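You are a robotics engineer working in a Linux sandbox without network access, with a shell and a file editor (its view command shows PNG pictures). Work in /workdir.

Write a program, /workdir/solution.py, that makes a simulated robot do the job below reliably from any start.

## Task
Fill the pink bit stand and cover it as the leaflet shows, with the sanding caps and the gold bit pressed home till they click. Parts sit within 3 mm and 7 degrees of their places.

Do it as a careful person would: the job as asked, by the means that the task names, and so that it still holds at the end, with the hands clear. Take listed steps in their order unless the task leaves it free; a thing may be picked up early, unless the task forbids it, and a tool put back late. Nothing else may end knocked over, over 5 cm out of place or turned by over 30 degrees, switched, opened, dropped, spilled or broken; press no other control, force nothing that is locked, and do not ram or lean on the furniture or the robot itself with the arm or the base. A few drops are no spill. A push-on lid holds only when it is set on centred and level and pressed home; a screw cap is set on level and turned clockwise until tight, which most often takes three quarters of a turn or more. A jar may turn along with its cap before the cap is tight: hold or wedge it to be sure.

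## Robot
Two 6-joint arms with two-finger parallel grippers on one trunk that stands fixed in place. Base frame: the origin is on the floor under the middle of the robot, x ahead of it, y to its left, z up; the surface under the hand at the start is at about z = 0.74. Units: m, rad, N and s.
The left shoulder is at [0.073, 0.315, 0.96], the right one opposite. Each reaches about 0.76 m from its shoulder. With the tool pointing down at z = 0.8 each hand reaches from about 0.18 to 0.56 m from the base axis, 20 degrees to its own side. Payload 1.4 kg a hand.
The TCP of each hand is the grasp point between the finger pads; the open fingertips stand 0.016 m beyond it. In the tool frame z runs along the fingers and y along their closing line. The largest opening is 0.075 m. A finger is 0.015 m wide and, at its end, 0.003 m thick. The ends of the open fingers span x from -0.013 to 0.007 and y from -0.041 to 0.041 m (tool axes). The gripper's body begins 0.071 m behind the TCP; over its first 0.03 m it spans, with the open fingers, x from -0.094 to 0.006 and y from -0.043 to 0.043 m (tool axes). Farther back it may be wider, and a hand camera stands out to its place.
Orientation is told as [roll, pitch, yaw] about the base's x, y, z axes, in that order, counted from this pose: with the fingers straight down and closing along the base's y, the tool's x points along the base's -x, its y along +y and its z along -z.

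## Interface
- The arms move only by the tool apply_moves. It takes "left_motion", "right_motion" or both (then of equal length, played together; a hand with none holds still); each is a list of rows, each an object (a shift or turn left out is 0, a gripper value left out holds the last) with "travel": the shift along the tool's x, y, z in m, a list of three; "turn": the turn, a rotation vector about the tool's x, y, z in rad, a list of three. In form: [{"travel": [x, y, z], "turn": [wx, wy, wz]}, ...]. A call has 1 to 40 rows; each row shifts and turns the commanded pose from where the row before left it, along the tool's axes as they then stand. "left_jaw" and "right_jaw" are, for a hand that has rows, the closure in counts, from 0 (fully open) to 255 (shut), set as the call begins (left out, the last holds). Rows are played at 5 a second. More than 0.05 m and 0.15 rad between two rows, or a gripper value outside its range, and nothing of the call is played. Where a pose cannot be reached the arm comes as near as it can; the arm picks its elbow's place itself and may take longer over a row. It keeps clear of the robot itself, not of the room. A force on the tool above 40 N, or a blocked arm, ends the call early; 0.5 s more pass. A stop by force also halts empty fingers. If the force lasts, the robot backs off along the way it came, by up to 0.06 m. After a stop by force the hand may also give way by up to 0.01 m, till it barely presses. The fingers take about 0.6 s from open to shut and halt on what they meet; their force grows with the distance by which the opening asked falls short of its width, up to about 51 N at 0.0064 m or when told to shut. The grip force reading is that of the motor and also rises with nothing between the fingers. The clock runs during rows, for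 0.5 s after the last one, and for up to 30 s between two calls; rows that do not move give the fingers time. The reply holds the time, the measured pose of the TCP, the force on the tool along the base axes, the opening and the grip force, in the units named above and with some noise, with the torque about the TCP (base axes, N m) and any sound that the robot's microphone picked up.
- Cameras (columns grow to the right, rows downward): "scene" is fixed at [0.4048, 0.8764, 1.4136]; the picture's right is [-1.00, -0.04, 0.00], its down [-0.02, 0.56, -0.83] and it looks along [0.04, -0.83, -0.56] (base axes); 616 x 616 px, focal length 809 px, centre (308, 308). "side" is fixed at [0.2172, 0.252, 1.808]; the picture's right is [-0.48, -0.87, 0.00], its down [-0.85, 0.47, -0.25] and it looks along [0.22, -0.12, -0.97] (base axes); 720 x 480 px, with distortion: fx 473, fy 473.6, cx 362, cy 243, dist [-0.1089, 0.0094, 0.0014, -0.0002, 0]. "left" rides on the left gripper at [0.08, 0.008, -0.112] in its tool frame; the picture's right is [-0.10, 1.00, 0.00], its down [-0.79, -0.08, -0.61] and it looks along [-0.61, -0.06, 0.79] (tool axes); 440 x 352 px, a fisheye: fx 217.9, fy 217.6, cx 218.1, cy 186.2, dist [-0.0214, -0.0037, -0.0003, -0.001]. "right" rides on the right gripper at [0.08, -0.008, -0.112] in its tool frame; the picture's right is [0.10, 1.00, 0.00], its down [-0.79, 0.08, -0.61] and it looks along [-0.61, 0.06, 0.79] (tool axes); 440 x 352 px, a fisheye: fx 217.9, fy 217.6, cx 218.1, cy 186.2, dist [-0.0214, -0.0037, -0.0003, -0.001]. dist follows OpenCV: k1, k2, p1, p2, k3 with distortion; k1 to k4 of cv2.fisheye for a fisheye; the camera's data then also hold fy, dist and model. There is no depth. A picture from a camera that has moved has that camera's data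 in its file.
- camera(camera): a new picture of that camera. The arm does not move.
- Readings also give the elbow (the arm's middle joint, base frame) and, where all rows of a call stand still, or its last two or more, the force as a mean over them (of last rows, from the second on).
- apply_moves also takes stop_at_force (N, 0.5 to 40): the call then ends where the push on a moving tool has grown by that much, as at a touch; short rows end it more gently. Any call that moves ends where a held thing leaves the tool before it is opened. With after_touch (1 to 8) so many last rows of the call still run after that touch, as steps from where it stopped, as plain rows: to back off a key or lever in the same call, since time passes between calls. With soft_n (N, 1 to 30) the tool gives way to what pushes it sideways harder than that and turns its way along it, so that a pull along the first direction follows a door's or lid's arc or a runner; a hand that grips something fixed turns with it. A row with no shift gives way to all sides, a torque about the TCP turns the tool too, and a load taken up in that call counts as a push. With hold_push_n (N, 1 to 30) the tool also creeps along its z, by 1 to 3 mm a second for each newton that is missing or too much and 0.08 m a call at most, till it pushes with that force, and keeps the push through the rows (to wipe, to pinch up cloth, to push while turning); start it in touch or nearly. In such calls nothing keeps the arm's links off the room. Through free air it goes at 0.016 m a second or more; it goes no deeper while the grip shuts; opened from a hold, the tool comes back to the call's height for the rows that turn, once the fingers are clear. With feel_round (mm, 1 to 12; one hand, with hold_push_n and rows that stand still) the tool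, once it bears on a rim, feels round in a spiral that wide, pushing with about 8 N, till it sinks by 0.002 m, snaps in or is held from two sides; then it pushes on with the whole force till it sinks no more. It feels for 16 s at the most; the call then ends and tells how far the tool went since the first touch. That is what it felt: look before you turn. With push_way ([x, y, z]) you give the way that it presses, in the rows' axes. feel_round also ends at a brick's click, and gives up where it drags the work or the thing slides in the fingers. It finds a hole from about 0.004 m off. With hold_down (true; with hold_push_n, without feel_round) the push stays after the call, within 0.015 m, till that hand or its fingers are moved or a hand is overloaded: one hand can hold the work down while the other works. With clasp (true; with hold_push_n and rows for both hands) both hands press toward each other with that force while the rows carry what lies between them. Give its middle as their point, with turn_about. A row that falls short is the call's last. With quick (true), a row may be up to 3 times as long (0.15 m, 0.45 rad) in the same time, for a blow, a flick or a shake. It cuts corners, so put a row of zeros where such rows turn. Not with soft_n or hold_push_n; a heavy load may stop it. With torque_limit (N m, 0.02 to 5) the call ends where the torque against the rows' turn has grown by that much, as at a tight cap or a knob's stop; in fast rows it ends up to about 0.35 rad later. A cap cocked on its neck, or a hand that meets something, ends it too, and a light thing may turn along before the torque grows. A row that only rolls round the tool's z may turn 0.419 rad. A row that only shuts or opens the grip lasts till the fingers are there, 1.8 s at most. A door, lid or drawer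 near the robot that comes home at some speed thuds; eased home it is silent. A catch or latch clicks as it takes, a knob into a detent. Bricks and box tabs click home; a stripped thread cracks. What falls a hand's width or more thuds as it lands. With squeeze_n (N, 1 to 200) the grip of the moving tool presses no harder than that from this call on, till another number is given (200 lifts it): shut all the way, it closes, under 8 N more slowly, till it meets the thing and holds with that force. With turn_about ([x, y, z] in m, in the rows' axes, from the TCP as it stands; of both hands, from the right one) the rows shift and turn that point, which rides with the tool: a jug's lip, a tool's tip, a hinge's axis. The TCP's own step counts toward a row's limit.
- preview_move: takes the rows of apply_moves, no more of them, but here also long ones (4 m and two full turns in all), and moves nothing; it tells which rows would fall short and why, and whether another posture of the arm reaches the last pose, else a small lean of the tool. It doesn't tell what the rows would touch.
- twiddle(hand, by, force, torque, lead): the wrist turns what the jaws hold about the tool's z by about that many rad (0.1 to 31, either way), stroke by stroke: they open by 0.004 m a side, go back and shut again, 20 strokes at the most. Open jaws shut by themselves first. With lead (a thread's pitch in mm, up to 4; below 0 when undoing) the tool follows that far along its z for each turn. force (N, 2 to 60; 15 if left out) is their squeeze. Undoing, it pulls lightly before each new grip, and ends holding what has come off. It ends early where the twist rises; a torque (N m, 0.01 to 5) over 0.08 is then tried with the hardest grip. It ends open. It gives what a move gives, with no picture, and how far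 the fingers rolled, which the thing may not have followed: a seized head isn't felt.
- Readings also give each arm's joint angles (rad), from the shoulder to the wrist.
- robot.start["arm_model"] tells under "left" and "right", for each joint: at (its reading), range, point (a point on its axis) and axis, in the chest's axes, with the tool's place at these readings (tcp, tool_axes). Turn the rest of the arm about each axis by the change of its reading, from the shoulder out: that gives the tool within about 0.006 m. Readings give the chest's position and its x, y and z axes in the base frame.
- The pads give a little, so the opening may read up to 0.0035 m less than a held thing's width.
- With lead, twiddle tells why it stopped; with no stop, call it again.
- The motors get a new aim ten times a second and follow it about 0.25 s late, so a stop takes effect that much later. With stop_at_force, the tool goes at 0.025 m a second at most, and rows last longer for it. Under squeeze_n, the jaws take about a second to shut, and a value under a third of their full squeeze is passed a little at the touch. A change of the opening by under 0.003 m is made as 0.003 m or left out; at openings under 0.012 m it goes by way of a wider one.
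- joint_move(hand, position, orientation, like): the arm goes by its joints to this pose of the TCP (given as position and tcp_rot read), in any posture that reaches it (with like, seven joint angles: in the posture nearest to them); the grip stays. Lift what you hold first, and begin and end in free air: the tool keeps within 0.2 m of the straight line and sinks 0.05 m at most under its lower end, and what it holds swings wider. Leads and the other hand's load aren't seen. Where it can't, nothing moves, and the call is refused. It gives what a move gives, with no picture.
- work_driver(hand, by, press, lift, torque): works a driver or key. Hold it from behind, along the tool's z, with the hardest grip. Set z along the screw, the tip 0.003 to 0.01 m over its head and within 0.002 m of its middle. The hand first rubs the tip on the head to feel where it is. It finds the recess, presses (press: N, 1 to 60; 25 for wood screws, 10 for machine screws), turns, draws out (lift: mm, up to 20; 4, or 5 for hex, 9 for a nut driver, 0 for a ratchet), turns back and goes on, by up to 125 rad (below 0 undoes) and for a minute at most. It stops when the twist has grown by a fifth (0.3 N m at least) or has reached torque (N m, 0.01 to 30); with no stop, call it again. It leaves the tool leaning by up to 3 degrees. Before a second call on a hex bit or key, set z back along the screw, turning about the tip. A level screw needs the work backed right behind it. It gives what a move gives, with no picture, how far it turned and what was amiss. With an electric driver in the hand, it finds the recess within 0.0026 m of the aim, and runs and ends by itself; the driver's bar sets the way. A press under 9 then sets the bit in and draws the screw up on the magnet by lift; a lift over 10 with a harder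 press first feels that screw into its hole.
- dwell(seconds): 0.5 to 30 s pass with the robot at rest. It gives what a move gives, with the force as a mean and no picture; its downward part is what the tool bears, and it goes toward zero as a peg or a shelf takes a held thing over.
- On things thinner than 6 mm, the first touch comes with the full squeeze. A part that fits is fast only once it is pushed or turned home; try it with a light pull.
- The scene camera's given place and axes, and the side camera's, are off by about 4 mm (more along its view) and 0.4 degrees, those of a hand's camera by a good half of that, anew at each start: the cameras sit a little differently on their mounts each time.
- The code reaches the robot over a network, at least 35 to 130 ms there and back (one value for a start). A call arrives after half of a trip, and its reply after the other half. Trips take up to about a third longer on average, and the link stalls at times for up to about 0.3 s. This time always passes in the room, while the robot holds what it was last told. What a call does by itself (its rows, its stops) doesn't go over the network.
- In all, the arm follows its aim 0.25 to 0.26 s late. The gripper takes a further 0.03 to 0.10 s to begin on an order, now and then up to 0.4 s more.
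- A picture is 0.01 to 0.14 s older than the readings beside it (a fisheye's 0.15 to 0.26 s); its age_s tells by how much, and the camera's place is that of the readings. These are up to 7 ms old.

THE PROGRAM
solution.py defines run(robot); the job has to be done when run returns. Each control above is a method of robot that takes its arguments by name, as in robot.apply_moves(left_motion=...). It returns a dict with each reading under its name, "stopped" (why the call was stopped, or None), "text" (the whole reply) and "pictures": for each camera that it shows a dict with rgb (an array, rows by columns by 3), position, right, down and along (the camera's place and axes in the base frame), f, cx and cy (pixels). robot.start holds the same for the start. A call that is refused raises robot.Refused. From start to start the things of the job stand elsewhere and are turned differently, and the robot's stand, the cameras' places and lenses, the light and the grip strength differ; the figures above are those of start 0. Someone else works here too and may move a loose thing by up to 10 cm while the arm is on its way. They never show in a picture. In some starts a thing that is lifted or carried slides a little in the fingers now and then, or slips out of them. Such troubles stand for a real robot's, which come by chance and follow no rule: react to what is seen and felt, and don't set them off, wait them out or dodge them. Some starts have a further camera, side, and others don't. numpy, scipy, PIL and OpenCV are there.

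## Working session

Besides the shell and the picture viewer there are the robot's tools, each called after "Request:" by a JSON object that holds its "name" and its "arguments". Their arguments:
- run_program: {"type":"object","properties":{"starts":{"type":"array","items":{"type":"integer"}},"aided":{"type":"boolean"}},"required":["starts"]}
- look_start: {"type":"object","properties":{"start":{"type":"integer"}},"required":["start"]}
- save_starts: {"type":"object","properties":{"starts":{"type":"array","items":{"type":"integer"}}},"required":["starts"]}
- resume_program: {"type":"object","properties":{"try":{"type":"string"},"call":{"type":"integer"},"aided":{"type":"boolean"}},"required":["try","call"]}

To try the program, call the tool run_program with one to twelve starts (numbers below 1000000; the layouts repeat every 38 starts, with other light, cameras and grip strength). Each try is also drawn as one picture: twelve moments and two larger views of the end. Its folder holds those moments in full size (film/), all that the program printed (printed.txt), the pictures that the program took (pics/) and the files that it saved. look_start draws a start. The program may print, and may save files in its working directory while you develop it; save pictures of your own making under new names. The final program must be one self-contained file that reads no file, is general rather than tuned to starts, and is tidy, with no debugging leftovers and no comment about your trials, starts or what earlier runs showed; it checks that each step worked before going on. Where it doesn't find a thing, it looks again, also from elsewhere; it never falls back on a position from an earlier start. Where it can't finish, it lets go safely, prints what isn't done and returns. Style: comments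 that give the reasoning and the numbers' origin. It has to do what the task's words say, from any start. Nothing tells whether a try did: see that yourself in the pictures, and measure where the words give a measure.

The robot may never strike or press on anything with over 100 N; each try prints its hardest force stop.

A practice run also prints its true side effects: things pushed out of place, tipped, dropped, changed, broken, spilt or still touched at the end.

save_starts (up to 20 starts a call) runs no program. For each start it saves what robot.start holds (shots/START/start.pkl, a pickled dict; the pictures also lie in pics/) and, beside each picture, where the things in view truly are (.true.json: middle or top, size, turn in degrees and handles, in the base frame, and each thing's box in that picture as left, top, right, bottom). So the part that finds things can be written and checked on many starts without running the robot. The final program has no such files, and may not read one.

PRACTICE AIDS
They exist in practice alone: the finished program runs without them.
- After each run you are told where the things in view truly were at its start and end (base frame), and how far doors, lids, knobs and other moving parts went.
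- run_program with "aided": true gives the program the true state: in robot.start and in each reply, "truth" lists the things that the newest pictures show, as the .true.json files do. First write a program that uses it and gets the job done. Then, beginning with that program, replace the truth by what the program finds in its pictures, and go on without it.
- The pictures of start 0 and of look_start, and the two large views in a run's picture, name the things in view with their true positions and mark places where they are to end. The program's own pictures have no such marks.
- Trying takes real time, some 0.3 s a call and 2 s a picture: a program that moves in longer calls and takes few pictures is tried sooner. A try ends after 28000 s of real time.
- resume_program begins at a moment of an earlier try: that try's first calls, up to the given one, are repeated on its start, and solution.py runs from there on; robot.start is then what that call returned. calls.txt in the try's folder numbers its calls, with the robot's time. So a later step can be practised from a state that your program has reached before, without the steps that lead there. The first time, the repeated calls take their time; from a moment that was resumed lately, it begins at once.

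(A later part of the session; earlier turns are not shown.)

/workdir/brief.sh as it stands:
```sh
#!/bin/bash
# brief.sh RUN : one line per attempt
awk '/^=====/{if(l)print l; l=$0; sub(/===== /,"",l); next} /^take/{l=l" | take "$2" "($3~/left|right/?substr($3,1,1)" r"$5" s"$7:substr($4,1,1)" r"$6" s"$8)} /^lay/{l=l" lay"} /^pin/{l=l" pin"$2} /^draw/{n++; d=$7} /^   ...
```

Request:
{"name": "run_program", "arguments": {"starts": [3,12,24,25,26,27,29,30,31,32,33,34], "aided": true}}

```text
start 3: the program ran to its end; ended at 1982 s after 1080 calls; force stops 0; side effects: none; picture: runs/046_start3/film.png
truly, at the start (base frame, m): bit stand middle [0.462, -0.069, 0.765], turned 18.0 degrees; orange polisher middle [0.468, 0.25, 0.766], turned 67.0 degrees; blue polisher middle [0.522, 0.238, 0.769], turned -90.0 degrees; green polisher middle [0.458, 0.142, 0.767], turned -90.0 degrees; yellow polisher middle [0.537, 0.114, 0.746], turned -94.0 degrees; pink polisher middle [0.522, 0.142, 0.769], turned -90.0 degrees; white polisher middle [0.546, 0.217, 0.752], turned 170.0 degrees; small mandrel middle [0.522, 0.174, 0.765], turned -90.0 degrees; medium mandrel middle [0.458, 0.206, 0.767], turned -90.0 degrees; large mandrel middle [0.378, 0.11, 0.748], turned 22.0 degrees; purple brush bit middle [0.449, 0.305, 0.746], turned -98.0 degrees; red felt bit middle [0.458, 0.174, 0.766], turned -90.0 degrees; drill handpiece middle [0.581, -0.23, 0.799], turned -86.0 degrees; clear dust cover middle [0.452, -0.259, 0.783], turned -151.0 degrees; small sanding cap middle [0.546, 0.176, 0.751], turned 45.0 degrees; medium sanding cap middle [0.422, 0.23, 0.755], turned -90.0 degrees
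truly, at the end (base frame, m): bit stand middle [0.462, -0.069, 0.765], turned 18.0 degrees; orange polisher middle [0.363, -0.085, 0.767], turned 33.0 degrees; blue polisher middle [0.391, -0.076, 0.77], turned -98.0 degrees; green polisher middle [0.42, -0.067, 0.767], turned 53.0 degrees; yellow polisher middle [0.448, -0.057, 0.767], turned 134.0 degrees; pink polisher middle [0.477, -0.047, 0.77], turned -64.0 degrees; white polisher middle [0.505, -0.038, 0.767], turned 54.0 degrees; small mandrel middle [0.387, -0.111, 0.765], turned -86.0 degrees; medium mandrel middle [0.415, -0.102, 0.768], turned -140.0 degrees; large mandrel middle [0.444, -0.091, 0.77], turned 93.0 degrees; purple brush bit middle [0.473, -0.083, 0.767], turned 64.0 degrees; red felt bit middle [0.501, -0.074, 0.767], turned -171.0 degrees; drill handpiece middle [0.56, -0.037, 0.803], turned -69.0 degrees; clear dust cover middle [0.44, -0.076, 0.787], turned -161.0 degrees; small sanding cap middle [0.387, -0.111, 0.782], turned -22.0 degrees; medium sanding cap middle [0.414, -0.102, 0.784], turned -140.0 degrees
Setback: the large mandrel has stayed between the fingers
Setback: the small cap cannot be put in as it is held
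All is in its place.
t 1982 cpu 99 calls 1080 views 272

start 12: the program ran to its end; ended at 2303 s after 1313 calls; force stops 0; side effects: none; picture: runs/046_start12/film.png
truly, at the start (base frame, m): bit stand middle [0.474, 0.08, 0.765], turned 180.0 degrees; orange polisher middle [0.592, 0.215, 0.746], turned -74.0 degrees; blue polisher middle [0.633, 0.279, 0.746], turned 156.0 degrees; green polisher middle [0.499, 0.232, 0.766], turned -149.0 degrees; yellow polisher middle [0.54, 0.306, 0.767], turned -90.0 degrees; pink polisher middle [0.615, 0.244, 0.747], turned 103.0 degrees; white polisher middle [0.508, 0.338, 0.767], turned -90.0 degrees; small mandrel middle [0.572, 0.274, 0.765], turned -90.0 degrees; medium mandrel middle [0.513, 0.393, 0.746], turned -103.0 degrees; large mandrel middle [0.635, 0.321, 0.748], turned 17.0 degrees; purple brush bit middle [0.54, 0.274, 0.767], turned 68.0 degrees; red felt bit middle [0.508, 0.274, 0.766], turned -90.0 degrees; drill handpiece middle [0.637, -0.099, 0.799], turned -81.0 degrees; clear dust cover middle [0.515, -0.161, 0.783], turned 47.0 degrees; small sanding cap middle [0.472, 0.25, 0.753], turned -90.0 degrees; medium sanding cap middle [0.472, 0.33, 0.755], turned -90.0 degrees
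truly, at the end (base frame, m): bit stand middle [0.474, 0.08, 0.765], turned 180.0 degrees; orange polisher middle [0.574, 0.063, 0.767], turned 10.0 degrees; blue polisher middle [0.544, 0.063, 0.769], turned 154.0 degrees; green polisher middle [0.513, 0.063, 0.767], turned 154.0 degrees; yellow polisher middle [0.483, 0.063, 0.767], turned -24.0 degrees; pink polisher middle [0.453, 0.063, 0.77], turned -56.0 degrees; white polisher middle [0.423, 0.064, 0.767], turned -98.0 degrees; small mandrel middle [0.56, 0.094, 0.766], turned -109.0 degrees; medium mandrel middle [0.529, 0.095, 0.767], turned 17.0 degrees; large mandrel middle [0.499, 0.095, 0.77], turned -133.0 degrees; purple brush bit middle [0.469, 0.096, 0.767], turned 73.0 degrees; red felt bit middle [0.44, 0.095, 0.767], turned 167.0 degrees; drill handpiece middle [0.371, 0.08, 0.803], turned -49.0 degrees; clear dust cover middle [0.499, 0.079, 0.787], turned -1.0 degrees; small sanding cap middle [0.56, 0.094, 0.782], turned -79.0 degrees; medium sanding cap middle [0.528, 0.094, 0.784], turned 53.0 degrees
Setback: the pink has stayed between the fingers
Setback: the fingers did not close on the medium mandrel
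Setback: the medium mandrel has stayed between the fingers
Setback: the medium cap cannot be put in as it is held
All is in its place.
t 2302 cpu 103 calls 1313 views 295

start 24: the program ran to its end; ended at 2891 s after 1670 calls; force stops 0; side effects: none; picture: runs/046_start24/film.png
truly, at the start (base frame, m): bit stand middle [0.476, 0.032, 0.765], turned 8.0 degrees; orange polisher middle [0.659, 0.358, 0.746], turned -132.0 degrees; blue polisher middle [0.573, 0.311, 0.746], turned -3.0 degrees; green polisher middle [0.544, 0.478, 0.746], turned -57.0 degrees; yellow polisher middle [0.426, 0.245, 0.752], turned 19.0 degrees; pink polisher middle [0.522, 0.242, 0.769], turned -90.0 degrees; white polisher middle [0.574, 0.243, 0.746], turned 179.0 degrees; small mandrel middle [0.522, 0.274, 0.765], turned -90.0 degrees; medium mandrel middle [0.458, 0.306, 0.767], turned -90.0 degrees; large mandrel middle [0.49, 0.338, 0.77], turned -90.0 degrees; purple brush bit middle [0.522, 0.306, 0.767], turned -90.0 degrees; red felt bit middle [0.457, 0.21, 0.746], turned 90.0 degrees; drill handpiece middle [0.577, -0.122, 0.799], turned -91.0 degrees; clear dust cover middle [0.491, -0.229, 0.783], turned -164.0 degrees; small sanding cap middle [0.396, 0.241, 0.745], turned -122.0 degrees; medium sanding cap middle [0.422, 0.33, 0.755], turned -90.0 degrees
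truly, at the end (base frame, m): bit stand middle [0.476, 0.034, 0.765], turned 9.0 degrees; orange polisher middle [0.374, 0.034, 0.767], turned 26.0 degrees; blue polisher middle [0.405, 0.039, 0.769], turned 166.0 degrees; green polisher middle [0.434, 0.044, 0.767], turned 46.0 degrees; yellow polisher middle [0.463, 0.048, 0.767], turned 32.0 degrees; pink polisher middle [0.493, 0.054, 0.769], turned -104.0 degrees; white polisher middle [0.523, 0.059, 0.767], turned -105.0 degrees; small mandrel middle [0.395, 0.005, 0.765], turned -131.0 degrees; medium mandrel middle [0.425, 0.01, 0.768], turned -118.0 degrees; large mandrel middle [0.453, 0.015, 0.77], turned -149.0 degrees; purple brush bit middle [0.483, 0.02, 0.768], turned -84.0 degrees; red felt bit middle [0.514, 0.025, 0.767], turned -165.0 degrees; drill handpiece middle [0.578, 0.051, 0.803], turned -86.0 degrees; clear dust cover middle [0.452, 0.031, 0.787], turned -171.0 degrees; small sanding cap middle [0.395, 0.005, 0.782], turned -165.0 degrees; medium sanding cap middle [0.425, 0.011, 0.784], turned -129.0 degrees
Setback: the yellow has stayed between the fingers
Setback: the small cap is no longer where it was
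Setback: how the gold is held is not to be seen
Setback: the gold is not in its place
Setback: the fingers did not close on the gold
Setback: no way to take the gold
Setback: no way to take the gold
Setback: no way to take the gold
Setback: no way to take the gold
Setback: no way to take the gold
Setback: the gold is not to be found
Not done: gold
t 2891 cpu 155 calls 1670 views 413

start 25: the program ran to its end; ended at 3905 s after 1784 calls; force stops 0; side effects: none; picture: runs/046_start25/film.png
truly, at the start (base frame, m): bit stand middle [0.473, -0.144, 0.765], turned -122.0 degrees; orange polisher middle [0.496, 0.074, 0.767], turned -93.0 degrees; blue polisher middle [0.605, 0.135, 0.746], turned 176.0 degrees; green polisher middle [0.526, 0.019, 0.76], turned 86.0 degrees; yellow polisher middle [0.564, 0.1, 0.747], turned 49.0 degrees; pink polisher middle [0.424, 0.02, 0.752], turned -179.0 degrees; white polisher middle [0.383, 0.144, 0.746], turned -166.0 degrees; small mandrel middle [0.528, 0.072, 0.765], turned -93.0 degrees; medium mandrel middle [0.576, 0.057, 0.746], turned 171.0 degrees; large mandrel middle [0.499, 0.138, 0.77], turned -93.0 degrees; purple brush bit middle [0.53, 0.104, 0.767], turned -93.0 degrees; red felt bit middle [0.667, -0.33, 0.746], turned -96.0 degrees; drill handpiece middle [0.576, -0.337, 0.799], turned -86.0 degrees; clear dust cover middle [0.497, -0.402, 0.783], turned -86.0 degrees; small sanding cap middle [0.428, 0.053, 0.753], turned -93.0 degrees; medium sanding cap middle [0.444, 0.148, 0.752], turned -18.0 degrees
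truly, at the end (base frame, m): bit stand middle [0.473, -0.144, 0.765], turned -122.0 degrees; orange polisher middle [0.539, -0.069, 0.767], turned -92.0 degrees; blue polisher middle [0.524, -0.093, 0.769], turned -57.0 degrees; green polisher middle [0.508, -0.12, 0.767], turned 122.0 degrees; yellow polisher middle [0.491, -0.144, 0.767], turned 33.0 degrees; pink polisher middle [0.475, -0.169, 0.77], turned 23.0 degrees; white polisher middle [0.46, -0.195, 0.767], turned -107.0 degrees; medium mandrel middle [0.576, 0.057, 0.746], turned 171.0 degrees; large mandrel middle [0.276, 0.286, 0.784], turned -12.0 degrees; purple brush bit middle [0.301, 0.324, 0.777], turned 55.0 degrees; red felt bit middle [0.667, -0.33, 0.746], turned -96.0 degrees; drill handpiece middle [0.576, -0.337, 0.799], turned -86.0 degrees; clear dust cover middle [0.497, -0.402, 0.783], turned -86.0 degrees; small sanding cap middle [0.216, 0.257, 0.745], turned 169.0 degrees; medium sanding cap middle [0.284, 0.032, 0.747], turned -54.0 degrees; large sanding cap middle [0.251, 0.314, 0.748], turned 16.0 degrees
Setback: the pink cannot be put in as it is held
Setback: how the small mandrel is held is not to be seen
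Setback: the tray is not to be seen
Setback: the tray is not to be seen
Setback: the small mandrel is no longer where it was
Setback: the tray is not to be seen
Setback: the tray is not to be seen
Setback: the tray is not to be seen
Setback: the tray is not to be seen
Setback: the fingers do not get round the small mandrel
Setback: the small mandrel is no longer where it was
Setback: the tray is not to be seen
Setback: the tray is not to be seen
Setback: the tray is not to be seen
Setback: the tray is not to be seen
Setback: the tray is not to be seen
Setback: the tray is not to be seen
t 3900 cpu 147 calls 1784 views 671

start 26: the program ran to its end; ended at 2169 s after 1223 calls; force stops 0; side effects: none; picture: runs/046_start26/film.png
truly, at the start (base frame, m): bit stand middle [0.489, -0.076, 0.765], turned -151.0 degrees; orange polisher middle [0.398, 0.135, 0.746], turned 0.0 degrees; blue polisher middle [0.522, 0.238, 0.77], turned -90.0 degrees; green polisher middle [0.558, 0.166, 0.747], turned 45.0 degrees; yellow polisher middle [0.397, 0.218, 0.746], turned -171.0 degrees; pink polisher middle [0.553, 0.097, 0.746], turned -15.0 degrees; white polisher middle [0.449, 0.115, 0.746], turned 79.0 degrees; small mandrel middle [0.522, 0.174, 0.765], turned -90.0 degrees; medium mandrel middle [0.558, 0.206, 0.752], turned -41.0 degrees; large mandrel middle [0.466, 0.246, 0.769], turned 121.0 degrees; purple brush bit middle [0.522, 0.206, 0.767], turned -90.0 degrees; red felt bit middle [0.458, 0.174, 0.766], turned -90.0 degrees; drill handpiece middle [0.575, -0.235, 0.799], turned -90.0 degrees; clear dust cover middle [0.47, -0.335, 0.783], turned 107.0 degrees; small sanding cap middle [0.422, 0.15, 0.753], turned -90.0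 degrees; medium sanding cap middle [0.426, 0.253, 0.752], turned 66.0 degrees
truly, at the end (base frame, m): bit stand middle [0.489, -0.076, 0.765], turned -151.0 degrees; orange polisher middle [0.583, -0.041, 0.767], turned 58.0 degrees; blue polisher middle [0.557, -0.055, 0.77], turned -51.0 degrees; green polisher middle [0.531, -0.07, 0.767], turned 123.0 degrees; yellow polisher middle [0.505, -0.085, 0.767], turned 52.0 degrees; pink polisher middle [0.478, -0.1, 0.769], turned 66.0 degrees; white polisher middle [0.452, -0.115, 0.767], turned 24.0 degrees; small mandrel middle [0.555, -0.021, 0.765], turned -130.0 degrees; medium mandrel middle [0.529, -0.035, 0.768], turned 60.0 degrees; large mandrel middle [0.502, -0.05, 0.77], turned -26.0 degrees; purple brush bit middle [0.475, -0.064, 0.767], turned -128.0 degrees; red felt bit middle [0.45, -0.079, 0.766], turned -125.0 degrees; drill handpiece middle [0.398, -0.126, 0.803], turned -71.0 degrees; clear dust cover middle [0.511, -0.063, 0.787], turned -151.0 degrees; small sanding cap middle [0.556, -0.021, 0.782], turned -15.0 degrees; medium sanding cap middle [0.53, -0.035, 0.784], turned 142.0 degrees
Setback: the green has stayed between the fingers
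Setback: the pull does not free the large mandrel
Setback: the large mandrel has to be taken anew
All is in its place.
t 2169 cpu 109 calls 1223 views 292

start 27: the program ran to its end; ended at 1845 s after 1056 calls; force stops 0; side effects: none; picture: runs/046_start27/film.png
truly, at the start (base frame, m): bit stand middle [0.437, -0.045, 0.765], turned 137.0 degrees; orange polisher middle [0.49, 0.174, 0.767], turned -90.0 degrees; blue polisher middle [0.538, 0.265, 0.746], turned -94.0 degrees; green polisher middle [0.391, 0.187, 0.746], turned 22.0 degrees; yellow polisher middle [0.589, 0.075, 0.746], turned -14.0 degrees; pink polisher middle [0.554, 0.152, 0.752], turned -8.0 degrees; white polisher middle [0.458, 0.238, 0.767], turned -90.0 degrees; small mandrel middle [0.522, 0.174, 0.765], turned -90.0 degrees; medium mandrel middle [0.552, 0.192, 0.752], turned -12.0 degrees; large mandrel middle [0.49, 0.238, 0.77], turned -90.0 degrees; purple brush bit middle [0.559, 0.245, 0.747], turned 45.0 degrees; red felt bit middle [0.458, 0.174, 0.766], turned -90.0 degrees; drill handpiece middle [0.575, -0.235, 0.799], turned -90.0 degrees; clear dust cover middle [0.398, -0.303, 0.781], turned -23.0 degrees; small sanding cap middle [0.424, 0.266, 0.745], turned -131.0 degrees; medium sanding cap middle [0.422, 0.23, 0.755], turned -90.0 degrees
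truly, at the end (base frame, m): bit stand middle [0.437, -0.045, 0.765], turned 137.0 degrees; orange polisher middle [0.5, -0.124, 0.767], turned -142.0 degrees; blue polisher middle [0.477, -0.104, 0.769], turned 82.0 degrees; green polisher middle [0.456, -0.084, 0.767], turned 77.0 degrees; yellow polisher middle [0.434, -0.063, 0.767], turned 14.0 degrees; pink polisher middle [0.412, -0.043, 0.769], turned -37.0 degrees; white polisher middle [0.389, -0.022, 0.767], turned 137.0 degrees; small mandrel middle [0.511, -0.091, 0.766], turned -155.0 degrees; medium mandrel middle [0.489, -0.071, 0.768], turned 122.0 degrees; large mandrel middle [0.466, -0.051, 0.77], turned -110.0 degrees; purple brush bit middle [0.444, -0.03, 0.768], turned -28.0 degrees; red felt bit middle [0.422, -0.009, 0.766], turned -103.0 degrees; drill handpiece middle [0.362, 0.025, 0.803], turned -61.0 degrees; clear dust cover middle [0.455, -0.062, 0.787], turned -43.0 degrees; small sanding cap middle [0.511, -0.092, 0.782], turned 175.0 degrees; medium sanding cap middle [0.489, -0.071, 0.784], turned -134.0 degrees
Setback: the medium mandrel has stayed between the fingers
All is in its place.
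t 1845 cpu 88 calls 1056 views 250

start 29: the program ran to its end; ended at 2784 s after 1547 calls; force stops 0; side effects: none; picture: runs/046_start29/film.png
truly, at the start (base frame, m): bit stand middle [0.469, -0.143, 0.765], turned -85.0 degrees; orange polisher middle [0.592, 0.1, 0.746], turned -173.0 degrees; blue polisher middle [0.524, 0.026, 0.768], turned 0.0 degrees; green polisher middle [0.62, 0.159, 0.746], turned -156.0 degrees; yellow polisher middle [0.429, 0.098, 0.752], turned 19.0 degrees; pink polisher middle [0.563, 0.048, 0.747], turned 70.0 degrees; white polisher middle [0.458, 0.138, 0.767], turned -90.0 degrees; small mandrel middle [0.522, 0.074, 0.765], turned -90.0 degrees; medium mandrel middle [0.432, 0.048, 0.752], turned -8.0 degrees; large mandrel middle [0.401, 0.108, 0.748], turned -101.0 degrees; purple brush bit middle [0.409, 0.141, 0.752], turned 157.0 degrees; red felt bit middle [0.464, 0.015, 0.746], turned 85.0 degrees; drill handpiece middle [0.575, -0.335, 0.799], turned -90.0 degrees; clear dust cover middle [0.418, -0.409, 0.781], turned 89.0 degrees; small sanding cap middle [0.499, 0.016, 0.745], turned -44.0 degrees; medium sanding cap middle [0.551, 0.129, 0.752], turned 26.0 degrees
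truly, at the end (base frame, m): bit stand middle [0.47, -0.143, 0.765], turned -85.0 degrees; orange polisher middle [0.478, -0.043, 0.767], turned -18.0 degrees; blue polisher middle [0.48, -0.073, 0.769], turned -58.0 degrees; green polisher middle [0.483, -0.102, 0.767], turned 120.0 degrees; yellow polisher middle [0.485, -0.132, 0.767], turned 95.0 degrees; pink polisher middle [0.488, -0.162, 0.769], turned 98.0 degrees; white polisher middle [0.49, -0.193, 0.767], turned -78.0 degrees; small mandrel middle [0.446, -0.06, 0.766], turned -150.0 degrees; medium mandrel middle [0.449, -0.09, 0.768], turned 17.0 degrees; large mandrel middle [0.451, -0.12, 0.77], turned 141.0 degrees; purple brush bit middle [0.454, -0.15, 0.768], turned 109.0 degrees; red felt bit middle [0.458, -0.18, 0.767], turned 120.0 degrees; drill handpiece middle [0.479, -0.246, 0.803], turned -84.0 degrees; clear dust cover middle [0.468, -0.119, 0.787], turned 95.0 degrees; small sanding cap middle [0.446, -0.059, 0.782], turned 122.0 degrees; medium sanding cap middle [0.448, -0.09, 0.784], turned 120.0 degrees
Setback: the yellow has stayed between the fingers
Setback: the fingers did not close on the small cap
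Setback: the handpiece's top is not to be seen
Setback: the handpiece's top is not to be seen
Setback: the handpiece's top is not to be seen
Setback: the handpiece's top is not to be seen
Setback: the handpiece's top is not to be seen
Setback: the handpiece's top is not to be seen
Setback: the handpiece's top is not to be seen
Setback: the gold has stayed between the fingers
Setback: the handpiece's top is not to be seen
Setback: the handpiece's top is not to be seen
Not done: gold
t 2784 cpu 137 calls 1547 views 389

start 30: the program ran to its end; ended at 2042 s after 1176 calls; force stops 0; side effects: none; picture: runs/046_start30/film.png
truly, at the start (base frame, m): bit stand middle [0.455, -0.098, 0.765], turned 6.0 degrees; orange polisher middle [0.403, 0.155, 0.747], turned -79.0 degrees; blue polisher middle [0.54, 0.115, 0.746], turned -91.0 degrees; green polisher middle [0.43, 0.191, 0.752], turned -149.0 degrees; yellow polisher middle [0.559, 0.189, 0.747], turned -34.0 degrees; pink polisher middle [0.522, 0.142, 0.769], turned -90.0 degrees; white polisher middle [0.458, 0.238, 0.767], turned -90.0 degrees; small mandrel middle [0.522, 0.174, 0.765], turned -90.0 degrees; medium mandrel middle [0.547, 0.144, 0.752], turned 166.0 degrees; large mandrel middle [0.49, 0.238, 0.77], turned -90.0 degrees; purple brush bit middle [0.462, 0.108, 0.746], turned 80.0 degrees; red felt bit middle [0.458, 0.174, 0.766], turned -90.0 degrees; drill handpiece middle [0.575, -0.235, 0.799], turned -90.0 degrees; clear dust cover middle [0.423, -0.338, 0.782], turned -105.0 degrees; small sanding cap middle [0.385, 0.195, 0.745], turned -161.0 degrees; medium sanding cap middle [0.414, 0.246, 0.752], turned -14.0 degrees
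truly, at the end (base frame, m): bit stand middle [0.455, -0.098, 0.765], turned 6.0 degrees; orange polisher middle [0.355, -0.092, 0.767], turned -18.0 degrees; blue polisher middle [0.384, -0.09, 0.77], turned -27.0 degrees; green polisher middle [0.414, -0.086, 0.767], turned -9.0 degrees; yellow polisher middle [0.444, -0.083, 0.767], turned 131.0 degrees; pink polisher middle [0.474, -0.081, 0.77], turned 0.0 degrees; white polisher middle [0.504, -0.078, 0.767], turned -147.0 degrees; small mandrel middle [0.373, -0.123, 0.766], turned -100.0 degrees; medium mandrel middle [0.402, -0.119, 0.768], turned -4.0 degrees; large mandrel middle [0.432, -0.116, 0.77], turned -124.0 degrees; purple brush bit middle [0.462, -0.114, 0.767], turned -27.0 degrees; red felt bit middle [0.492, -0.11, 0.767], turned -100.0 degrees; drill handpiece middle [0.558, -0.088, 0.803], turned -73.0 degrees; clear dust cover middle [0.431, -0.1, 0.787], turned 6.0 degrees; small sanding cap middle [0.374, -0.123, 0.782], turned -105.0 degrees; medium sanding cap middle [0.401, -0.119, 0.784], turned 83.0 degrees
Setback: the blue has stayed between the fingers
Setback: the fingers did not close on the medium mandrel
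Setback: the small cap cannot be put in as it is held
Setback: the medium cap cannot be put in as it is held
All is in its place.
t 2042 cpu 108 calls 1176 views 266

start 31: the program ran to its end; ended at 2090 s after 1186 calls; force stops 0; side effects: none; picture: runs/046_start31/film.png
truly, at the start (base frame, m): bit stand middle [0.526, -0.084, 0.765], turned -147.0 degrees; orange polisher middle [0.383, 0.113, 0.746], turned 18.0 degrees; blue polisher middle [0.572, 0.188, 0.769], turned -90.0 degrees; green polisher middle [0.508, 0.092, 0.767], turned -90.0 degrees; yellow polisher middle [0.544, 0.058, 0.746], turned -100.0 degrees; pink polisher middle [0.474, 0.209, 0.752], turned -66.0 degrees; white polisher middle [0.503, 0.151, 0.768], turned -72.0 degrees; small mandrel middle [0.572, 0.124, 0.765], turned -90.0 degrees; medium mandrel middle [0.61, 0.147, 0.752], turned -54.0 degrees; large mandrel middle [0.529, 0.216, 0.748], turned -90.0 degrees; purple brush bit middle [0.609, 0.187, 0.747], turned 164.0 degrees; red felt bit middle [0.605, 0.079, 0.752], turned -151.0 degrees; drill handpiece middle [0.613, -0.264, 0.799], turned -77.0 degrees; clear dust cover middle [0.544, -0.322, 0.783], turned -81.0 degrees; small sanding cap middle [0.472, 0.1, 0.753], turned -90.0 degrees; medium sanding cap middle [0.472, 0.18, 0.755], turned -90.0 degrees
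truly, at the end (base frame, m): bit stand middle [0.526, -0.084, 0.765], turned -147.0 degrees; orange polisher middle [0.618, -0.044, 0.767], turned -82.0 degrees; blue polisher middle [0.593, -0.059, 0.77], turned -171.0 degrees; green polisher middle [0.567, -0.076, 0.767], turned -107.0 degrees; yellow polisher middle [0.543, -0.092, 0.767], turned 8.0 degrees; pink polisher middle [0.517, -0.109, 0.77], turned 47.0 degrees; white polisher middle [0.492, -0.125, 0.767], turned -125.0 degrees; small mandrel middle [0.588, -0.024, 0.766], turned -76.0 degrees; medium mandrel middle [0.563, -0.041, 0.767], turned 81.0 degrees; large mandrel middle [0.539, -0.058, 0.77], turned 68.0 degrees; purple brush bit middle [0.513, -0.074, 0.768], turned 68.0 degrees; red felt bit middle [0.488, -0.091, 0.767], turned 28.0 degrees; drill handpiece middle [0.439, -0.141, 0.803], turned -57.0 degrees; clear dust cover middle [0.547, -0.071, 0.787], turned 33.0 degrees; small sanding cap middle [0.589, -0.024, 0.782], turned -79.0 degrees; medium sanding cap middle [0.563, -0.041, 0.784], turned -124.0 degrees
All is in its place.
t 2090 cpu 102 calls 1186 views 274

start 32: the program ran to its end; ended at 2504 s after 1417 calls; force stops 0; side effects: none; picture: runs/046_start32/film.png
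truly, at the start (base frame, m): bit stand middle [0.431, -0.173, 0.765], turned -172.0 degrees; orange polisher middle [0.549, 0.205, 0.746], turned -155.0 degrees; blue polisher middle [0.522, 0.138, 0.769], turned -90.0 degrees; green polisher middle [0.447, 0.015, 0.746], turned 86.0 degrees; yellow polisher middle [0.501, 0.001, 0.746], turned 88.0 degrees; pink polisher middle [0.522, 0.042, 0.769], turned -90.0 degrees; white polisher middle [0.458, 0.138, 0.767], turned -90.0 degrees; small mandrel middle [0.522, 0.074, 0.765], turned -90.0 degrees; medium mandrel middle [0.556, 0.088, 0.747], turned 125.0 degrees; large mandrel middle [0.49, 0.138, 0.77], turned -90.0 degrees; purple brush bit middle [0.556, 0.135, 0.747], turned 54.0 degrees; red felt bit middle [0.458, 0.074, 0.766], turned -90.0 degrees; drill handpiece middle [0.562, -0.316, 0.799], turned -76.0 degrees; clear dust cover middle [0.419, -0.44, 0.782], turned -17.0 degrees; small sanding cap middle [0.405, 0.063, 0.751], turned -81.0 degrees; medium sanding cap middle [0.416, 0.136, 0.752], turned -61.0 degrees
truly, at the end (base frame, m): bit stand middle [0.431, -0.173, 0.765], turned -172.0 degrees; orange polisher middle [0.532, -0.176, 0.767], turned 26.0 degrees; blue polisher middle [0.501, -0.18, 0.77], turned -149.0 degrees; green polisher middle [0.472, -0.184, 0.767], turned 53.0 degrees; yellow polisher middle [0.443, -0.188, 0.767], turned 44.0 degrees; pink polisher middle [0.413, -0.192, 0.769], turned -161.0 degrees; white polisher middle [0.383, -0.195, 0.767], turned -157.0 degrees; medium mandrel middle [0.483, -0.15, 0.768], turned -8.0 degrees; large mandrel middle [0.453, -0.154, 0.77], turned -147.0 degrees; purple brush bit middle [0.424, -0.158, 0.768], turned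 13.0 degrees; red felt bit middle [0.394, -0.163, 0.767], turned -172.0 degrees; drill handpiece middle [0.328, -0.187, 0.803], turned -6.0 degrees; clear dust cover middle [0.456, -0.17, 0.787], turned 8.0 degrees; small sanding cap middle [0.514, -0.147, 0.782], turned -4.0 degrees; medium sanding cap middle [0.484, -0.151, 0.785], turned 52.0 degrees; large sanding cap middle [0.453, -0.154, 0.786], turned -80.0 degrees
Setback: the yellow has stayed between the fingers
Setback: the handpiece's top is not to be seen
Setback: the gold has stayed between the fingers
Setback: the handpiece's top is not to be seen
Setback: the gold has stayed between the fingers
Setback: the handpiece's top is not to be seen
Setback: the handpiece's top is not to be seen
Setback: the handpiece's top is not to be seen
Setback: the handpiece's top is not to be seen
Setback: the handpiece's top is not to be seen
Setback: the gold has stayed between the fingers
Setback: the handpiece's top is not to be seen
Setback: the handpiece's top is not to be seen
Not done: gold
t 2504 cpu 113 calls 1417 views 314

start 33: the program ran to its end; ended at 2073 s after 1169 calls; force stops 0; side effects: none; picture: runs/046_start33/film.png
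truly, at the start (base frame, m): bit stand middle [0.467, -0.09, 0.765], turned -11.0 degrees; orange polisher middle [0.492, 0.181, 0.767], turned -89.0 degrees; blue polisher middle [0.561, 0.242, 0.747], turned 147.0 degrees; green polisher middle [0.506, 0.115, 0.746], turned -85.0 degrees; yellow polisher middle [0.554, 0.188, 0.752], turned -171.0 degrees; pink polisher middle [0.525, 0.15, 0.769], turned -89.0 degrees; white polisher middle [0.456, 0.209, 0.767], turned 164.0 degrees; small mandrel middle [0.524, 0.182, 0.765], turned -89.0 degrees; medium mandrel middle [0.384, 0.123, 0.746], turned -1.0 degrees; large mandrel middle [0.491, 0.245, 0.77], turned -89.0 degrees; purple brush bit middle [0.562, 0.132, 0.747], turned 78.0 degrees; red felt bit middle [0.46, 0.18, 0.766], turned -89.0 degrees; drill handpiece middle [0.564, -0.226, 0.799], turned -78.0 degrees; clear dust cover middle [0.482, -0.287, 0.783], turned -90.0 degrees; small sanding cap middle [0.409, 0.278, 0.745], turned 75.0 degrees; medium sanding cap middle [0.422, 0.235, 0.755], turned -89.0 degrees
truly, at the end (base frame, m): bit stand middle [0.467, -0.09, 0.765], turned -11.0 degrees; orange polisher middle [0.372, -0.056, 0.767], turned -134.0 degrees; blue polisher middle [0.401, -0.06, 0.77], turned -40.0 degrees; green polisher middle [0.431, -0.067, 0.767], turned 67.0 degrees; yellow polisher middle [0.46, -0.072, 0.767], turned -66.0 degrees; pink polisher middle [0.49, -0.078, 0.769], turned -54.0 degrees; white polisher middle [0.519, -0.083, 0.767], turned -174.0 degrees; small mandrel middle [0.38, -0.09, 0.766], turned -110.0 degrees; medium mandrel middle [0.41, -0.095, 0.767], turned 126.0 degrees; large mandrel middle [0.44, -0.102, 0.77], turned -119.0 degrees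; purple brush bit middle [0.469, -0.107, 0.768], turned 24.0 degrees; red felt bit middle [0.499, -0.113, 0.767], turned -180.0 degrees; drill handpiece middle [0.568, -0.11, 0.803], turned -60.0 degrees; clear dust cover middle [0.444, -0.085, 0.787], turned -11.0 degrees; small sanding cap middle [0.38, -0.09, 0.782], turned -56.0 degrees; medium sanding cap middle [0.41, -0.095, 0.784], turned -96.0 degrees
Setback: the green has stayed between the fingers
Setback: the medium mandrel has stayed between the fingers
All is in its place.
t 2073 cpu 94 calls 1169 views 282

start 34: the program ran to its end; ended at 2270 s after 1214 calls; force stops 0; side effects: none; picture: runs/046_start34/film.png
truly, at the start (base frame, m): bit stand middle [0.476, -0.045, 0.765], turned 137.0 degrees; orange polisher middle [0.416, 0.219, 0.752], turned 0.0 degrees; blue polisher middle [0.522, 0.238, 0.769], turned -90.0 degrees; green polisher middle [0.486, 0.178, 0.768], turned -26.0 degrees; yellow polisher middle [0.49, 0.206, 0.767], turned -90.0 degrees; pink polisher middle [0.536, 0.112, 0.746], turned -83.0 degrees; white polisher middle [0.458, 0.238, 0.767], turned -90.0 degrees; small mandrel middle [0.522, 0.174, 0.765], turned -90.0 degrees; medium mandrel middle [0.417, 0.126, 0.747], turned -22.0 degrees; large mandrel middle [0.49, 0.238, 0.77], turned -90.0 degrees; purple brush bit middle [0.552, 0.221, 0.752], turned 172.0 degrees; red felt bit middle [0.565, 0.179, 0.752], turned -77.0 degrees; drill handpiece middle [0.576, -0.241, 0.799], turned -85.0 degrees; clear dust cover middle [0.479, -0.318, 0.783], turned 3.0 degrees; small sanding cap middle [0.587, 0.267, 0.745], turned -142.0 degrees; medium sanding cap middle [0.414, 0.269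, 0.746], turned 74.0 degrees
truly, at the end (base frame, m): bit stand middle [0.476, -0.045, 0.765], turned 137.0 degrees; orange polisher middle [0.538, -0.125, 0.767], turned 60.0 degrees; blue polisher middle [0.516, -0.104, 0.77], turned -149.0 degrees; green polisher middle [0.494, -0.084, 0.767], turned -154.0 degrees; yellow polisher middle [0.472, -0.063, 0.767], turned -78.0 degrees; pink polisher middle [0.45, -0.043, 0.77], turned 162.0 degrees; white polisher middle [0.428, -0.022, 0.767], turned -136.0 degrees; medium mandrel middle [0.527, -0.071, 0.767], turned 131.0 degrees; large mandrel middle [0.505, -0.05, 0.77], turned -178.0 degrees; purple brush bit middle [0.483, -0.029, 0.768], turned 173.0 degrees; red felt bit middle [0.461, -0.01, 0.767], turned -3.0 degrees; drill handpiece middle [0.401, 0.026, 0.803], turned -47.0 degrees; clear dust cover middle [0.493, -0.062, 0.787], turned -43.0 degrees; small sanding cap middle [0.55, -0.092, 0.782], turned -170.0 degrees; medium sanding cap middle [0.527, -0.071, 0.784], turned -178.0 degrees; large sanding cap middle [0.505, -0.049, 0.786], turned -110.0 degrees
Setback: the pink has stayed between the fingers
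Setback: the medium cap cannot be put in as it is held
Setback: the red has stayed between the fingers
All is in its place.
t 2270 cpu 110 calls 1214 views 292
```

```bash
cd /workdir; grep -h -B4 "has stayed" runs/046_*/log.txt | grep -E "shut|<<" | cut -c1-110 | head -40; echo; grep -h -A2 "^lay" runs/046_start31/log.txt | head -0; grep -h "  shut" runs/046_start31/log.txt | head -30
```

```text
  shut 6 0.6 0.1 [0.8, -0.2, 0.0] t 882.0
  shut 200 0.6 0.0 [-0.2, -0.5, -0.6] t 883.6
  shut 6 0.6 0.0 [0.4, -0.3, -0.3] t 1151.4
  shut 200 0.6 0.1 [0.0, 0.4, 0.0] t 1153.0
  shut 6 0.8 0.0 [0.0, -0.1, -1.0] t 580.7
  shut 200 0.8 0.1 [-0.3, -0.2, -0.7] t 582.3
  shut 6 0.8 0.0 [1.2, -0.1, 0.9] t 321.4
  shut 200 0.8 0.1 [0.7, -0.3, 0.7] t 323.0
  shut 6 0.7 0.0 [1.0, 0.9, -0.5] t 934.5
  shut 200 0.7 0.1 [1.2, -0.5, -0.3] t 936.0
  shut 6 0.6 0.1 [0.9, -0.7, -0.2] t 524.1
  shut 200 0.6 0.1 [0.9, -0.7, -0.7] t 525.8
  shut 6 0.6 0.1 [-0.2, -0.7, 0.3] t 2575.9
  shut 200 0.6 0.0 [1.0, -0.2, -0.1] t 2577.5
  shut 6 0.9 0.1 [-1.5, -2.0, -0.7] t 1045.2
  shut 200 0.9 0.1 [-1.1, -1.6, -0.1] t 1046.7
  shut 6 0.6 0.1 [0.1, 0.0, -2.1] t 335.6
  shut 200 0.6 0.0 [0.0, -0.7, -1.6] t 337.2
  shut 6 0.9 0.0 [0.7, 0.1, -1.7] t 558.7
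  shut 200 0.9 0.2 [0.4, -0.3, -1.7] t 560.3
  shut 6 0.8 0.0 [-1.4, 0.7, 1.0] t 1723.2
  shut 200 0.8 0.1 [-1.6, 0.9, 0.6] t 1724.8
  shut 6 0.7 0.0 [0.3, -0.7, -2.2] t 1850.9
  shut 200 0.7 0.0 [-0.8, -0.4, -0.2] t 1852.5
  shut 6 0.6 0.1 [-0.4, -1.2, -2.1] t 2309.1
  shut 200 0.6 0.0 [0.2, -1.1, -1.0] t 2310.7
  shut 6 0.7 0.0 [-1.8, -0.3, 0.2] t 328.4
  shut 200 0.7 0.2 [-0.7, -0.8, 0.0] t 329.9
  shut 6 0.7 0.0 [0.4, 0.0, -1.5] t 1249.7
  shut 200 0.7 0.0 [1.2, -0.8, -1.4] t 1251.2
  shut 6 0.6 0.1 [-0.2, -0.9, -2.2] t 892.7
  shut 200 0.6 0.0 [1.3, -0.4, -1.7] t 894.3
  shut 6 1.0 0.0 [0.0, 0.7, -2.0] t 1900.6
  shut 200 1.0 0.1 [0.4, 0.0, -1.0] t 1902.2

  shut 6 11.5 4.1 [1.6, -1.0, 1.6] t 120.3
  shut 200 11.0 54.8 [3.0, -2.1, 0.8] t 121.9
  shut 6 11.0 20.6 [4.3, 5.1, 1.1] t 209.7
  shut 200 11.0 49.2 [-4.9, -4.5, 0.8] t 211.3
  shut 6 10.7 22.9 [1.5, -1.7, 0.7] t 282.3
  shut 200 10.7 50.4 [2.1, -4.0, 0.4] t 283.9
  shut 6 12.0 9.6 [-1.0, 0.8, 0.1] t 375.7
  shut 200 10.5 50.0 [-0.2, -0.9, 0.4] t 377.4
  shut 6 1.3 20.0 [-4.7, 2.7, 0.8] t 733.9
  shut 200 1.3 19.9 [-3.5, 3.0, 0.6] t 735.5
  shut 6 0.1 42.0 [-2.2, -0.7, 0.1] t 753.6
  shut 200 0.1 42.7 [-0.9, -0.6, 0.5] t 755.2
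  shut 6 11.2 6.7 [-0.6, 0.6, 0.2] t 781.9
  shut 200 10.5 55.0 [0.2, 0.7, 0.5] t 783.5
  shut 6 11.0 7.5 [-2.3, -1.9, 0.6] t 847.8
  shut 200 10.7 55.3 [-1.1, -1.8, 1.4] t 849.4
  shut 6 6.7 6.8 [0.9, 0.4, 0.2] t 937.5
  shut 200 6.5 54.8 [-1.9, -0.7, 1.1] t 939.1
  shut 6 1.5 7.4 [-1.4, 0.5, -0.6] t 1005.7
  shut 200 1.5 8.2 [-1.0, 1.2, 0.0] t 1007.3
  shut 6 0.1 42.0 [0.4, -0.5, 0.2] t 1026.9
  shut 200 0.1 42.1 [0.2, 0.6, -0.2] t 1028.5
  shut 6 10.5 6.4 [0.6, 1.5, 3.9] t 1057.5
  shut 200 10.0 54.7 [1.6, 1.1, 1.4] t 1059.1
  shut 6 1.5 8.7 [-2.2, 0.1, 0.9] t 1118.2
  shut 200 1.5 9.3 [-1.8, 0.4, 2.5] t 1119.8
  shut 6 0.1 42.2 [-0.4, -0.7, -1.6] t 1136.1
  shut 200 0.1 42.4 [0.2, 0.2, -2.2] t 1137.7
  shut 6 12.7 9.8 [0.2, 3.2, 2.6] t 1163.5
  shut 200 12.3 51.2 [-0.9, -0.3, 2.2] t 1165.1
```

```bash
cd /workdir; ./brief.sh 046_start25 | cut -c1-200 | head -24; awk '/===== small mandrel 1/{p=1} /===== .* 2/{if(p)exit} p' runs/046_start25/log.txt | cut -c1-170 | head -40
```

```text
orange 1 t 79.8 | take orange r r0.01 s26 p seat
green 1 t 156.9 | take green l r0.05 s35 p seat
blue 1 t 226.4 | take blue l r0.05 s-124 lay
blue 2 t 279.9 | take blue l r0.07 s54 p p p p seat
yellow 1 t 365.7 | take yellow l r0.15 s130 lay
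yellow 2 t 411.0 | take yellow l r0.07 s54 p p p p p p seat
pink 1 t 513.2 | take pink r r0.13 s60 !pink cannot be put in as it is held lay
pink 2 t 585.9 | take pink r r0.06 s50 p seat
white 1 t 661.3 | take white l r0.13 s60 p p seat
small mandrel 1 t 745.4 | take small l r0.03 s30 !how the small mandrel is held is not to be s lay
large mandrel 1 t 832.6 !tray is not to be seen
large mandrel 2 t 1055.7 !tray is not to be seen
small mandrel 2 t 1285.6 | take small r r0.02 s-67 !small mandrel is no longer where it was
medium mandrel 1 t 1314.5 !tray is not to be seen
medium mandrel 2 t 1545.3 !tray is not to be seen
large mandrel 3 t 1782.3 !tray is not to be seen
large mandrel 4 t 2014.0 !tray is not to be seen
small mandrel 3 t 2252.8 | take small l r0.03 s74 !fingers do not get round the small mandrel
small mandrel 4 t 2289.1 | take small r r0.06 s50 !small mandrel is no longer where it was
medium mandrel 3 t 2318.6 !tray is not to be seen
medium mandrel 4 t 2560.2 !tray is not to be seen
small mandrel 5 t 2783.2 !tray is not to be seen
small mandrel 6 t 3010.6 !tray is not to be seen
large mandrel 5 t 3245.1 !tray is not to be seen
===== small mandrel 1 t 745.4
  [v98 look l st call 448]
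  [v99 look l t call 450]
  [v100 look l ts call 452]
  fit small mandrel m0.67 [507, 73, 779] [0.0, 0.0, 1.0] err [-1.3 -0.7 -1.1] tilt 2
options [(np.float64(0.03), 'small mandrel', True)]
take small mandrel left risk 0.03 slant 30 w 6.6 open 25 z [0.17, -0.47, -0.86] foot [18.   0.  40.4] h [32.3]
  [v101 look l ts call 454]
recheck 0.52 1.0 [-0.4  1.2  0. ] ['tray', 'stand']
miss [ 0.3 -0.3  0.1] push 2.1
  [v102 down l  call 458]
  shut 6 6.5 34.7 [-4.4, 1.2, 1.2] t 771.4
  shut 200 6.5 34.6 [-3.1, 1.3, 1.6] t 773.0
width 6.5 planned 6.6
   << 463 ['heard: thud, thud, thud'] None
  [v103 gauge r  call 466]
  gauge small mandrel 0.27 foot shift [-1.  -0.  -7.7] swing 17
  aim off left 21 4.3
  [v104 gauge r  call 470]
  gauge small mandrel 0.22 foot shift [-15.1   0.    8.1] swing -11
  aim off left 25 5.1
  [v105 gauge r  call 474]
  gauge small mandrel 0.39 foot shift [-4.4  0.  -3.1] swing -2
!!!!! SETBACK how the small mandrel is held is not to be seen
lay small mandrel left risk 0.13 slant 30 w 6.6 open 13 z [0.1, 0.56, -0.82] foot [18.   0.  40.4] h [8.4]
  aim off left 24 4.9
  [v106 look l  call 476]
  shut 6 0.1 35.6 [-0.3, 0.0, -0.3] t 831.1
  shut 200 0.1 35.5 [-0.1, -0.9, -0.2] t 832.6
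===== large mandrel 1 t 832.6
  [v107 look l s call 489]
  [v108 look l s call 491]
  [v109 look l  call 493]
  [v110 look l s call 495]
  [v111 look l s call 497]
  [v112 look l s call 499]
  [v113 look l s call 501]
  [v114 look l s call 503]
  [v115 look l s call 505]
  [v116 look l s call 507]
```

```bash
cd /workdir; for s in 29 32; do echo == $s; awk '/===== handpiece 1/{p=1} /===== gold 3/{exit} p' runs/046_start$s/log.txt | grep -v "shut\|^options" | cut -c1-150 | awk '/\[v/{printf "%s:%s%s ", $1,$3,($4=="call"?"":"-"$4); next} {print}' | head -34; done; grep -h "collet" runs/04[456]_*/log.txt | awk '$2>1{h[int($3*50)]++} END{for(i=0;i<25;i++)printf "%.2f:%d ", i/50, h[i]}'
```

```text
== 29
===== handpiece 1 t 1861.4
[v244:r-t [v245:r-p [v246:r-p collet 3 0.29 [-0.2 -0.2 -0.2]
take handpiece right risk 0.01 slant 18 w 19.4 open 43 z [0.31, -0.0, -0.95] foot [14.3  0.  66.7] h [55.9]
[v247:r-s miss [ 0.1  0.3 -0.2] push 0.1
[v248:r width 18.3 planned 19.4
goal risk 0.0 slant 18
[v249:r-c [v250:r-c poke [-0.  -0.2] [-0.  -0.6] [-0.9 -1.7] depth 41.3 lag 0.0 push -0.1 
[v251:r-c [v252:r-c [v253:r collet 3 0.37 [-0.4 -2.   0.2]
===== gold 1 t 1932.2
[v254:l-t [v255:l-ts [v256:l-ts   fit gold m0.73 [469, 43, 778] [0.0, 0.0, 1.0] 
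take gold right risk 0.01 slant 21 w 6.6 open 23 z [0.23, 0.27, -0.94] foot [10.5  0.  39. ] h [28.2]
[v257:r-t recheck 0.5 1.0 [ 0.4 -0.   0. ] ['tray']
miss [-0.   0.1  0.5] push 0.7
[v258:r width 6.1 planned 6.6
[v259:l   gauge gold 0.83 foot shift [-2.7 -0.  -0.5] swing 0
[v260:l-cs [v261:l-cs [v262:l-s collet 3 0.0 [-0.2  3.8 -1.8]
[v263:l-cst [v264:l-cst [v265:l-c [v266:l-cs [v267:l-cs collet 3 0.05 [ 2.  -1.6  1.8]
!!!!! SETBACK the handpiece's top is not to be seen
lay gold right risk 0.18 slant 21 w 7.1 open 13 z [-0.0, 0.33, -0.94] foot [ 7.8 -0.  38.5] h [16.7]
[v268:r-s ===== gold 2 t 2027.0
[v269:r-p [v270:r-psc [v271:r-pst   fit gold m0.66 [315, -357, 744] [-0.15, -0.99, 0.04] 
take gold right risk 0.10 slant 51 w 6.6 open 23 z [0.08, 0.59, -0.8] foot [22.6  0.  32.3] h [0.]
[v272:r-s recheck 0.63 1.0 [-0.   0.4  0. ] ['stand']
miss [ 0.1 -0.8 -1.1] push 4.6
[v273:r width 5.2 planned 6.6
[v274:l   gauge gold 0.8 foot shift [-1.9  0.   1. ] swing 2
[v275:l-cs [v276:l-cs [v277:l-cs collet 3 -0.02 [-0.4  4.6 -1.6]
[v278:l-cs [v279:l-cst [v280:l-cs [v281:l-cs [v282:l-cs collet 3 0.06 [-0.2  9.2 -3.2]
!!!!! SETBACK the handpiece's top is not to be seen
lay gold right risk 0.08 slant 53 w 6.2 open 12 z [0.1, 0.59, -0.8] foot [20.7  0.  33.3] h [3.9]
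[v283:r-s == 32
===== handpiece 1 t 1576.5
[v219:r-p [v220:r-t [v221:r-ts collet 3 0.37 [-0.2 -1.6 -0.2]
take handpiece right risk 0.01 slant 15 w 19.4 open 41 z [0.26, -0.04, -0.96] foot [12.   0.  66.6] h [55.5]
[v222:r-t miss [-0.  -0.3 -0.4] push 0.3
[v223:r width 17.8 planned 19.4
goal risk 0.0 slant 15
[v224:r-cs [v225:r-cs poke [-0.2  0.7] [-0.2  1.4] [-3.  2.] depth 41.7 lag -0.4 push 0.7 
[v226:r-c [v227:r-cs [v228:r-c collet 3 0.34 [-2.8 -0.8 -0.4]
===== gold 1 t 1640.5
[v229:l-ts [v230:l-t [v231:l-t   fit gold m0.71 [468, 28, 778] [0.0, 0.0, 1.0] 
take gold right risk 0.01 slant 21 w 6.6 open 23 z [0.28, 0.21, -0.94] foot [10.4  0.  38.8] h [28.1]
[v232:r-t recheck 0.56 1.0 [-0. -0.  0.] ['tray']
miss [-0.5 -0.1 -0.3] push 0.6
[v233:r width 5.2 planned 6.6
[v234:l   gauge gold 0.75 foot shift [-1.4 -0.  -1.1] swing 0
[v235:l-c [v236:l-cst !!!!! SETBACK the handpiece's top is not to be seen
lay gold right risk 0.19 slant 20 w 6.2 open 12 z [0.12, 0.33, -0.94] foot [ 9.  -0.  37.7] h [15.3]
[v237:r !!!!! SETBACK the gold has stayed between the fingers
lay gold right risk 0.19 slant 20 w 6.2 open 12 z [0.12, 0.33, -0.94] foot [ 9.  -0.  37.7] h [15.3]
[v238:r ===== gold 2 t 1742.2
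[v239:r-p [v240:r-pc [v241:r-p [v242:l-tsc [v243:l-tc   fit gold m0.75 [266, -404, 744] [-0.21, -0.97, 0.11] 
take gold right risk 0.08 slant 47 w 6.6 open 30 z [0.13, 0.58, -0.8] foot [22.6  0.  35.2] h [0.5]
[v244:r-s recheck 0.68 1.0 [-0.8 -1.6  0. ] ['stand']
miss [-0.7 -0.9 -1.4] push 5.2
[v245:r width 5.2 planned 6.6
[v246:l   gauge gold 0.75 foot shift [ 0.7  0.  -0.4] swing 7
[v247:l-c [v248:l-cst !!!!! SETBACK the handpiece's top is not to be seen
lay gold right risk 0.09 slant 54 w 6.2 open 12 z [0.1, 0.58, -0.81] foot [23.3  0.  34.7] h [3.8]
[v249:r-s !!!!! SETBACK the gold has stayed between the fingers
lay gold right risk 0.09 slant 54 w 6.2 open 12 z [0.1, 0.58, -0.81] foot [23.3  0.  34.7] h [3.8]
[v250:r-s 0.00:6 0.02:2 0.04:4 0.06:4 0.08:1 0.10:0 0.12:1 0.14:0 0.16:2 0.18:4 0.20:2 0.22:1 0.24:6 0.26:7 0.28:5 0.30:11 0.32:15 0.34:10 0.36:15 0.38:7 0.40:5 0.42:1 0.44:0 0.46:0 0.48:0 
```

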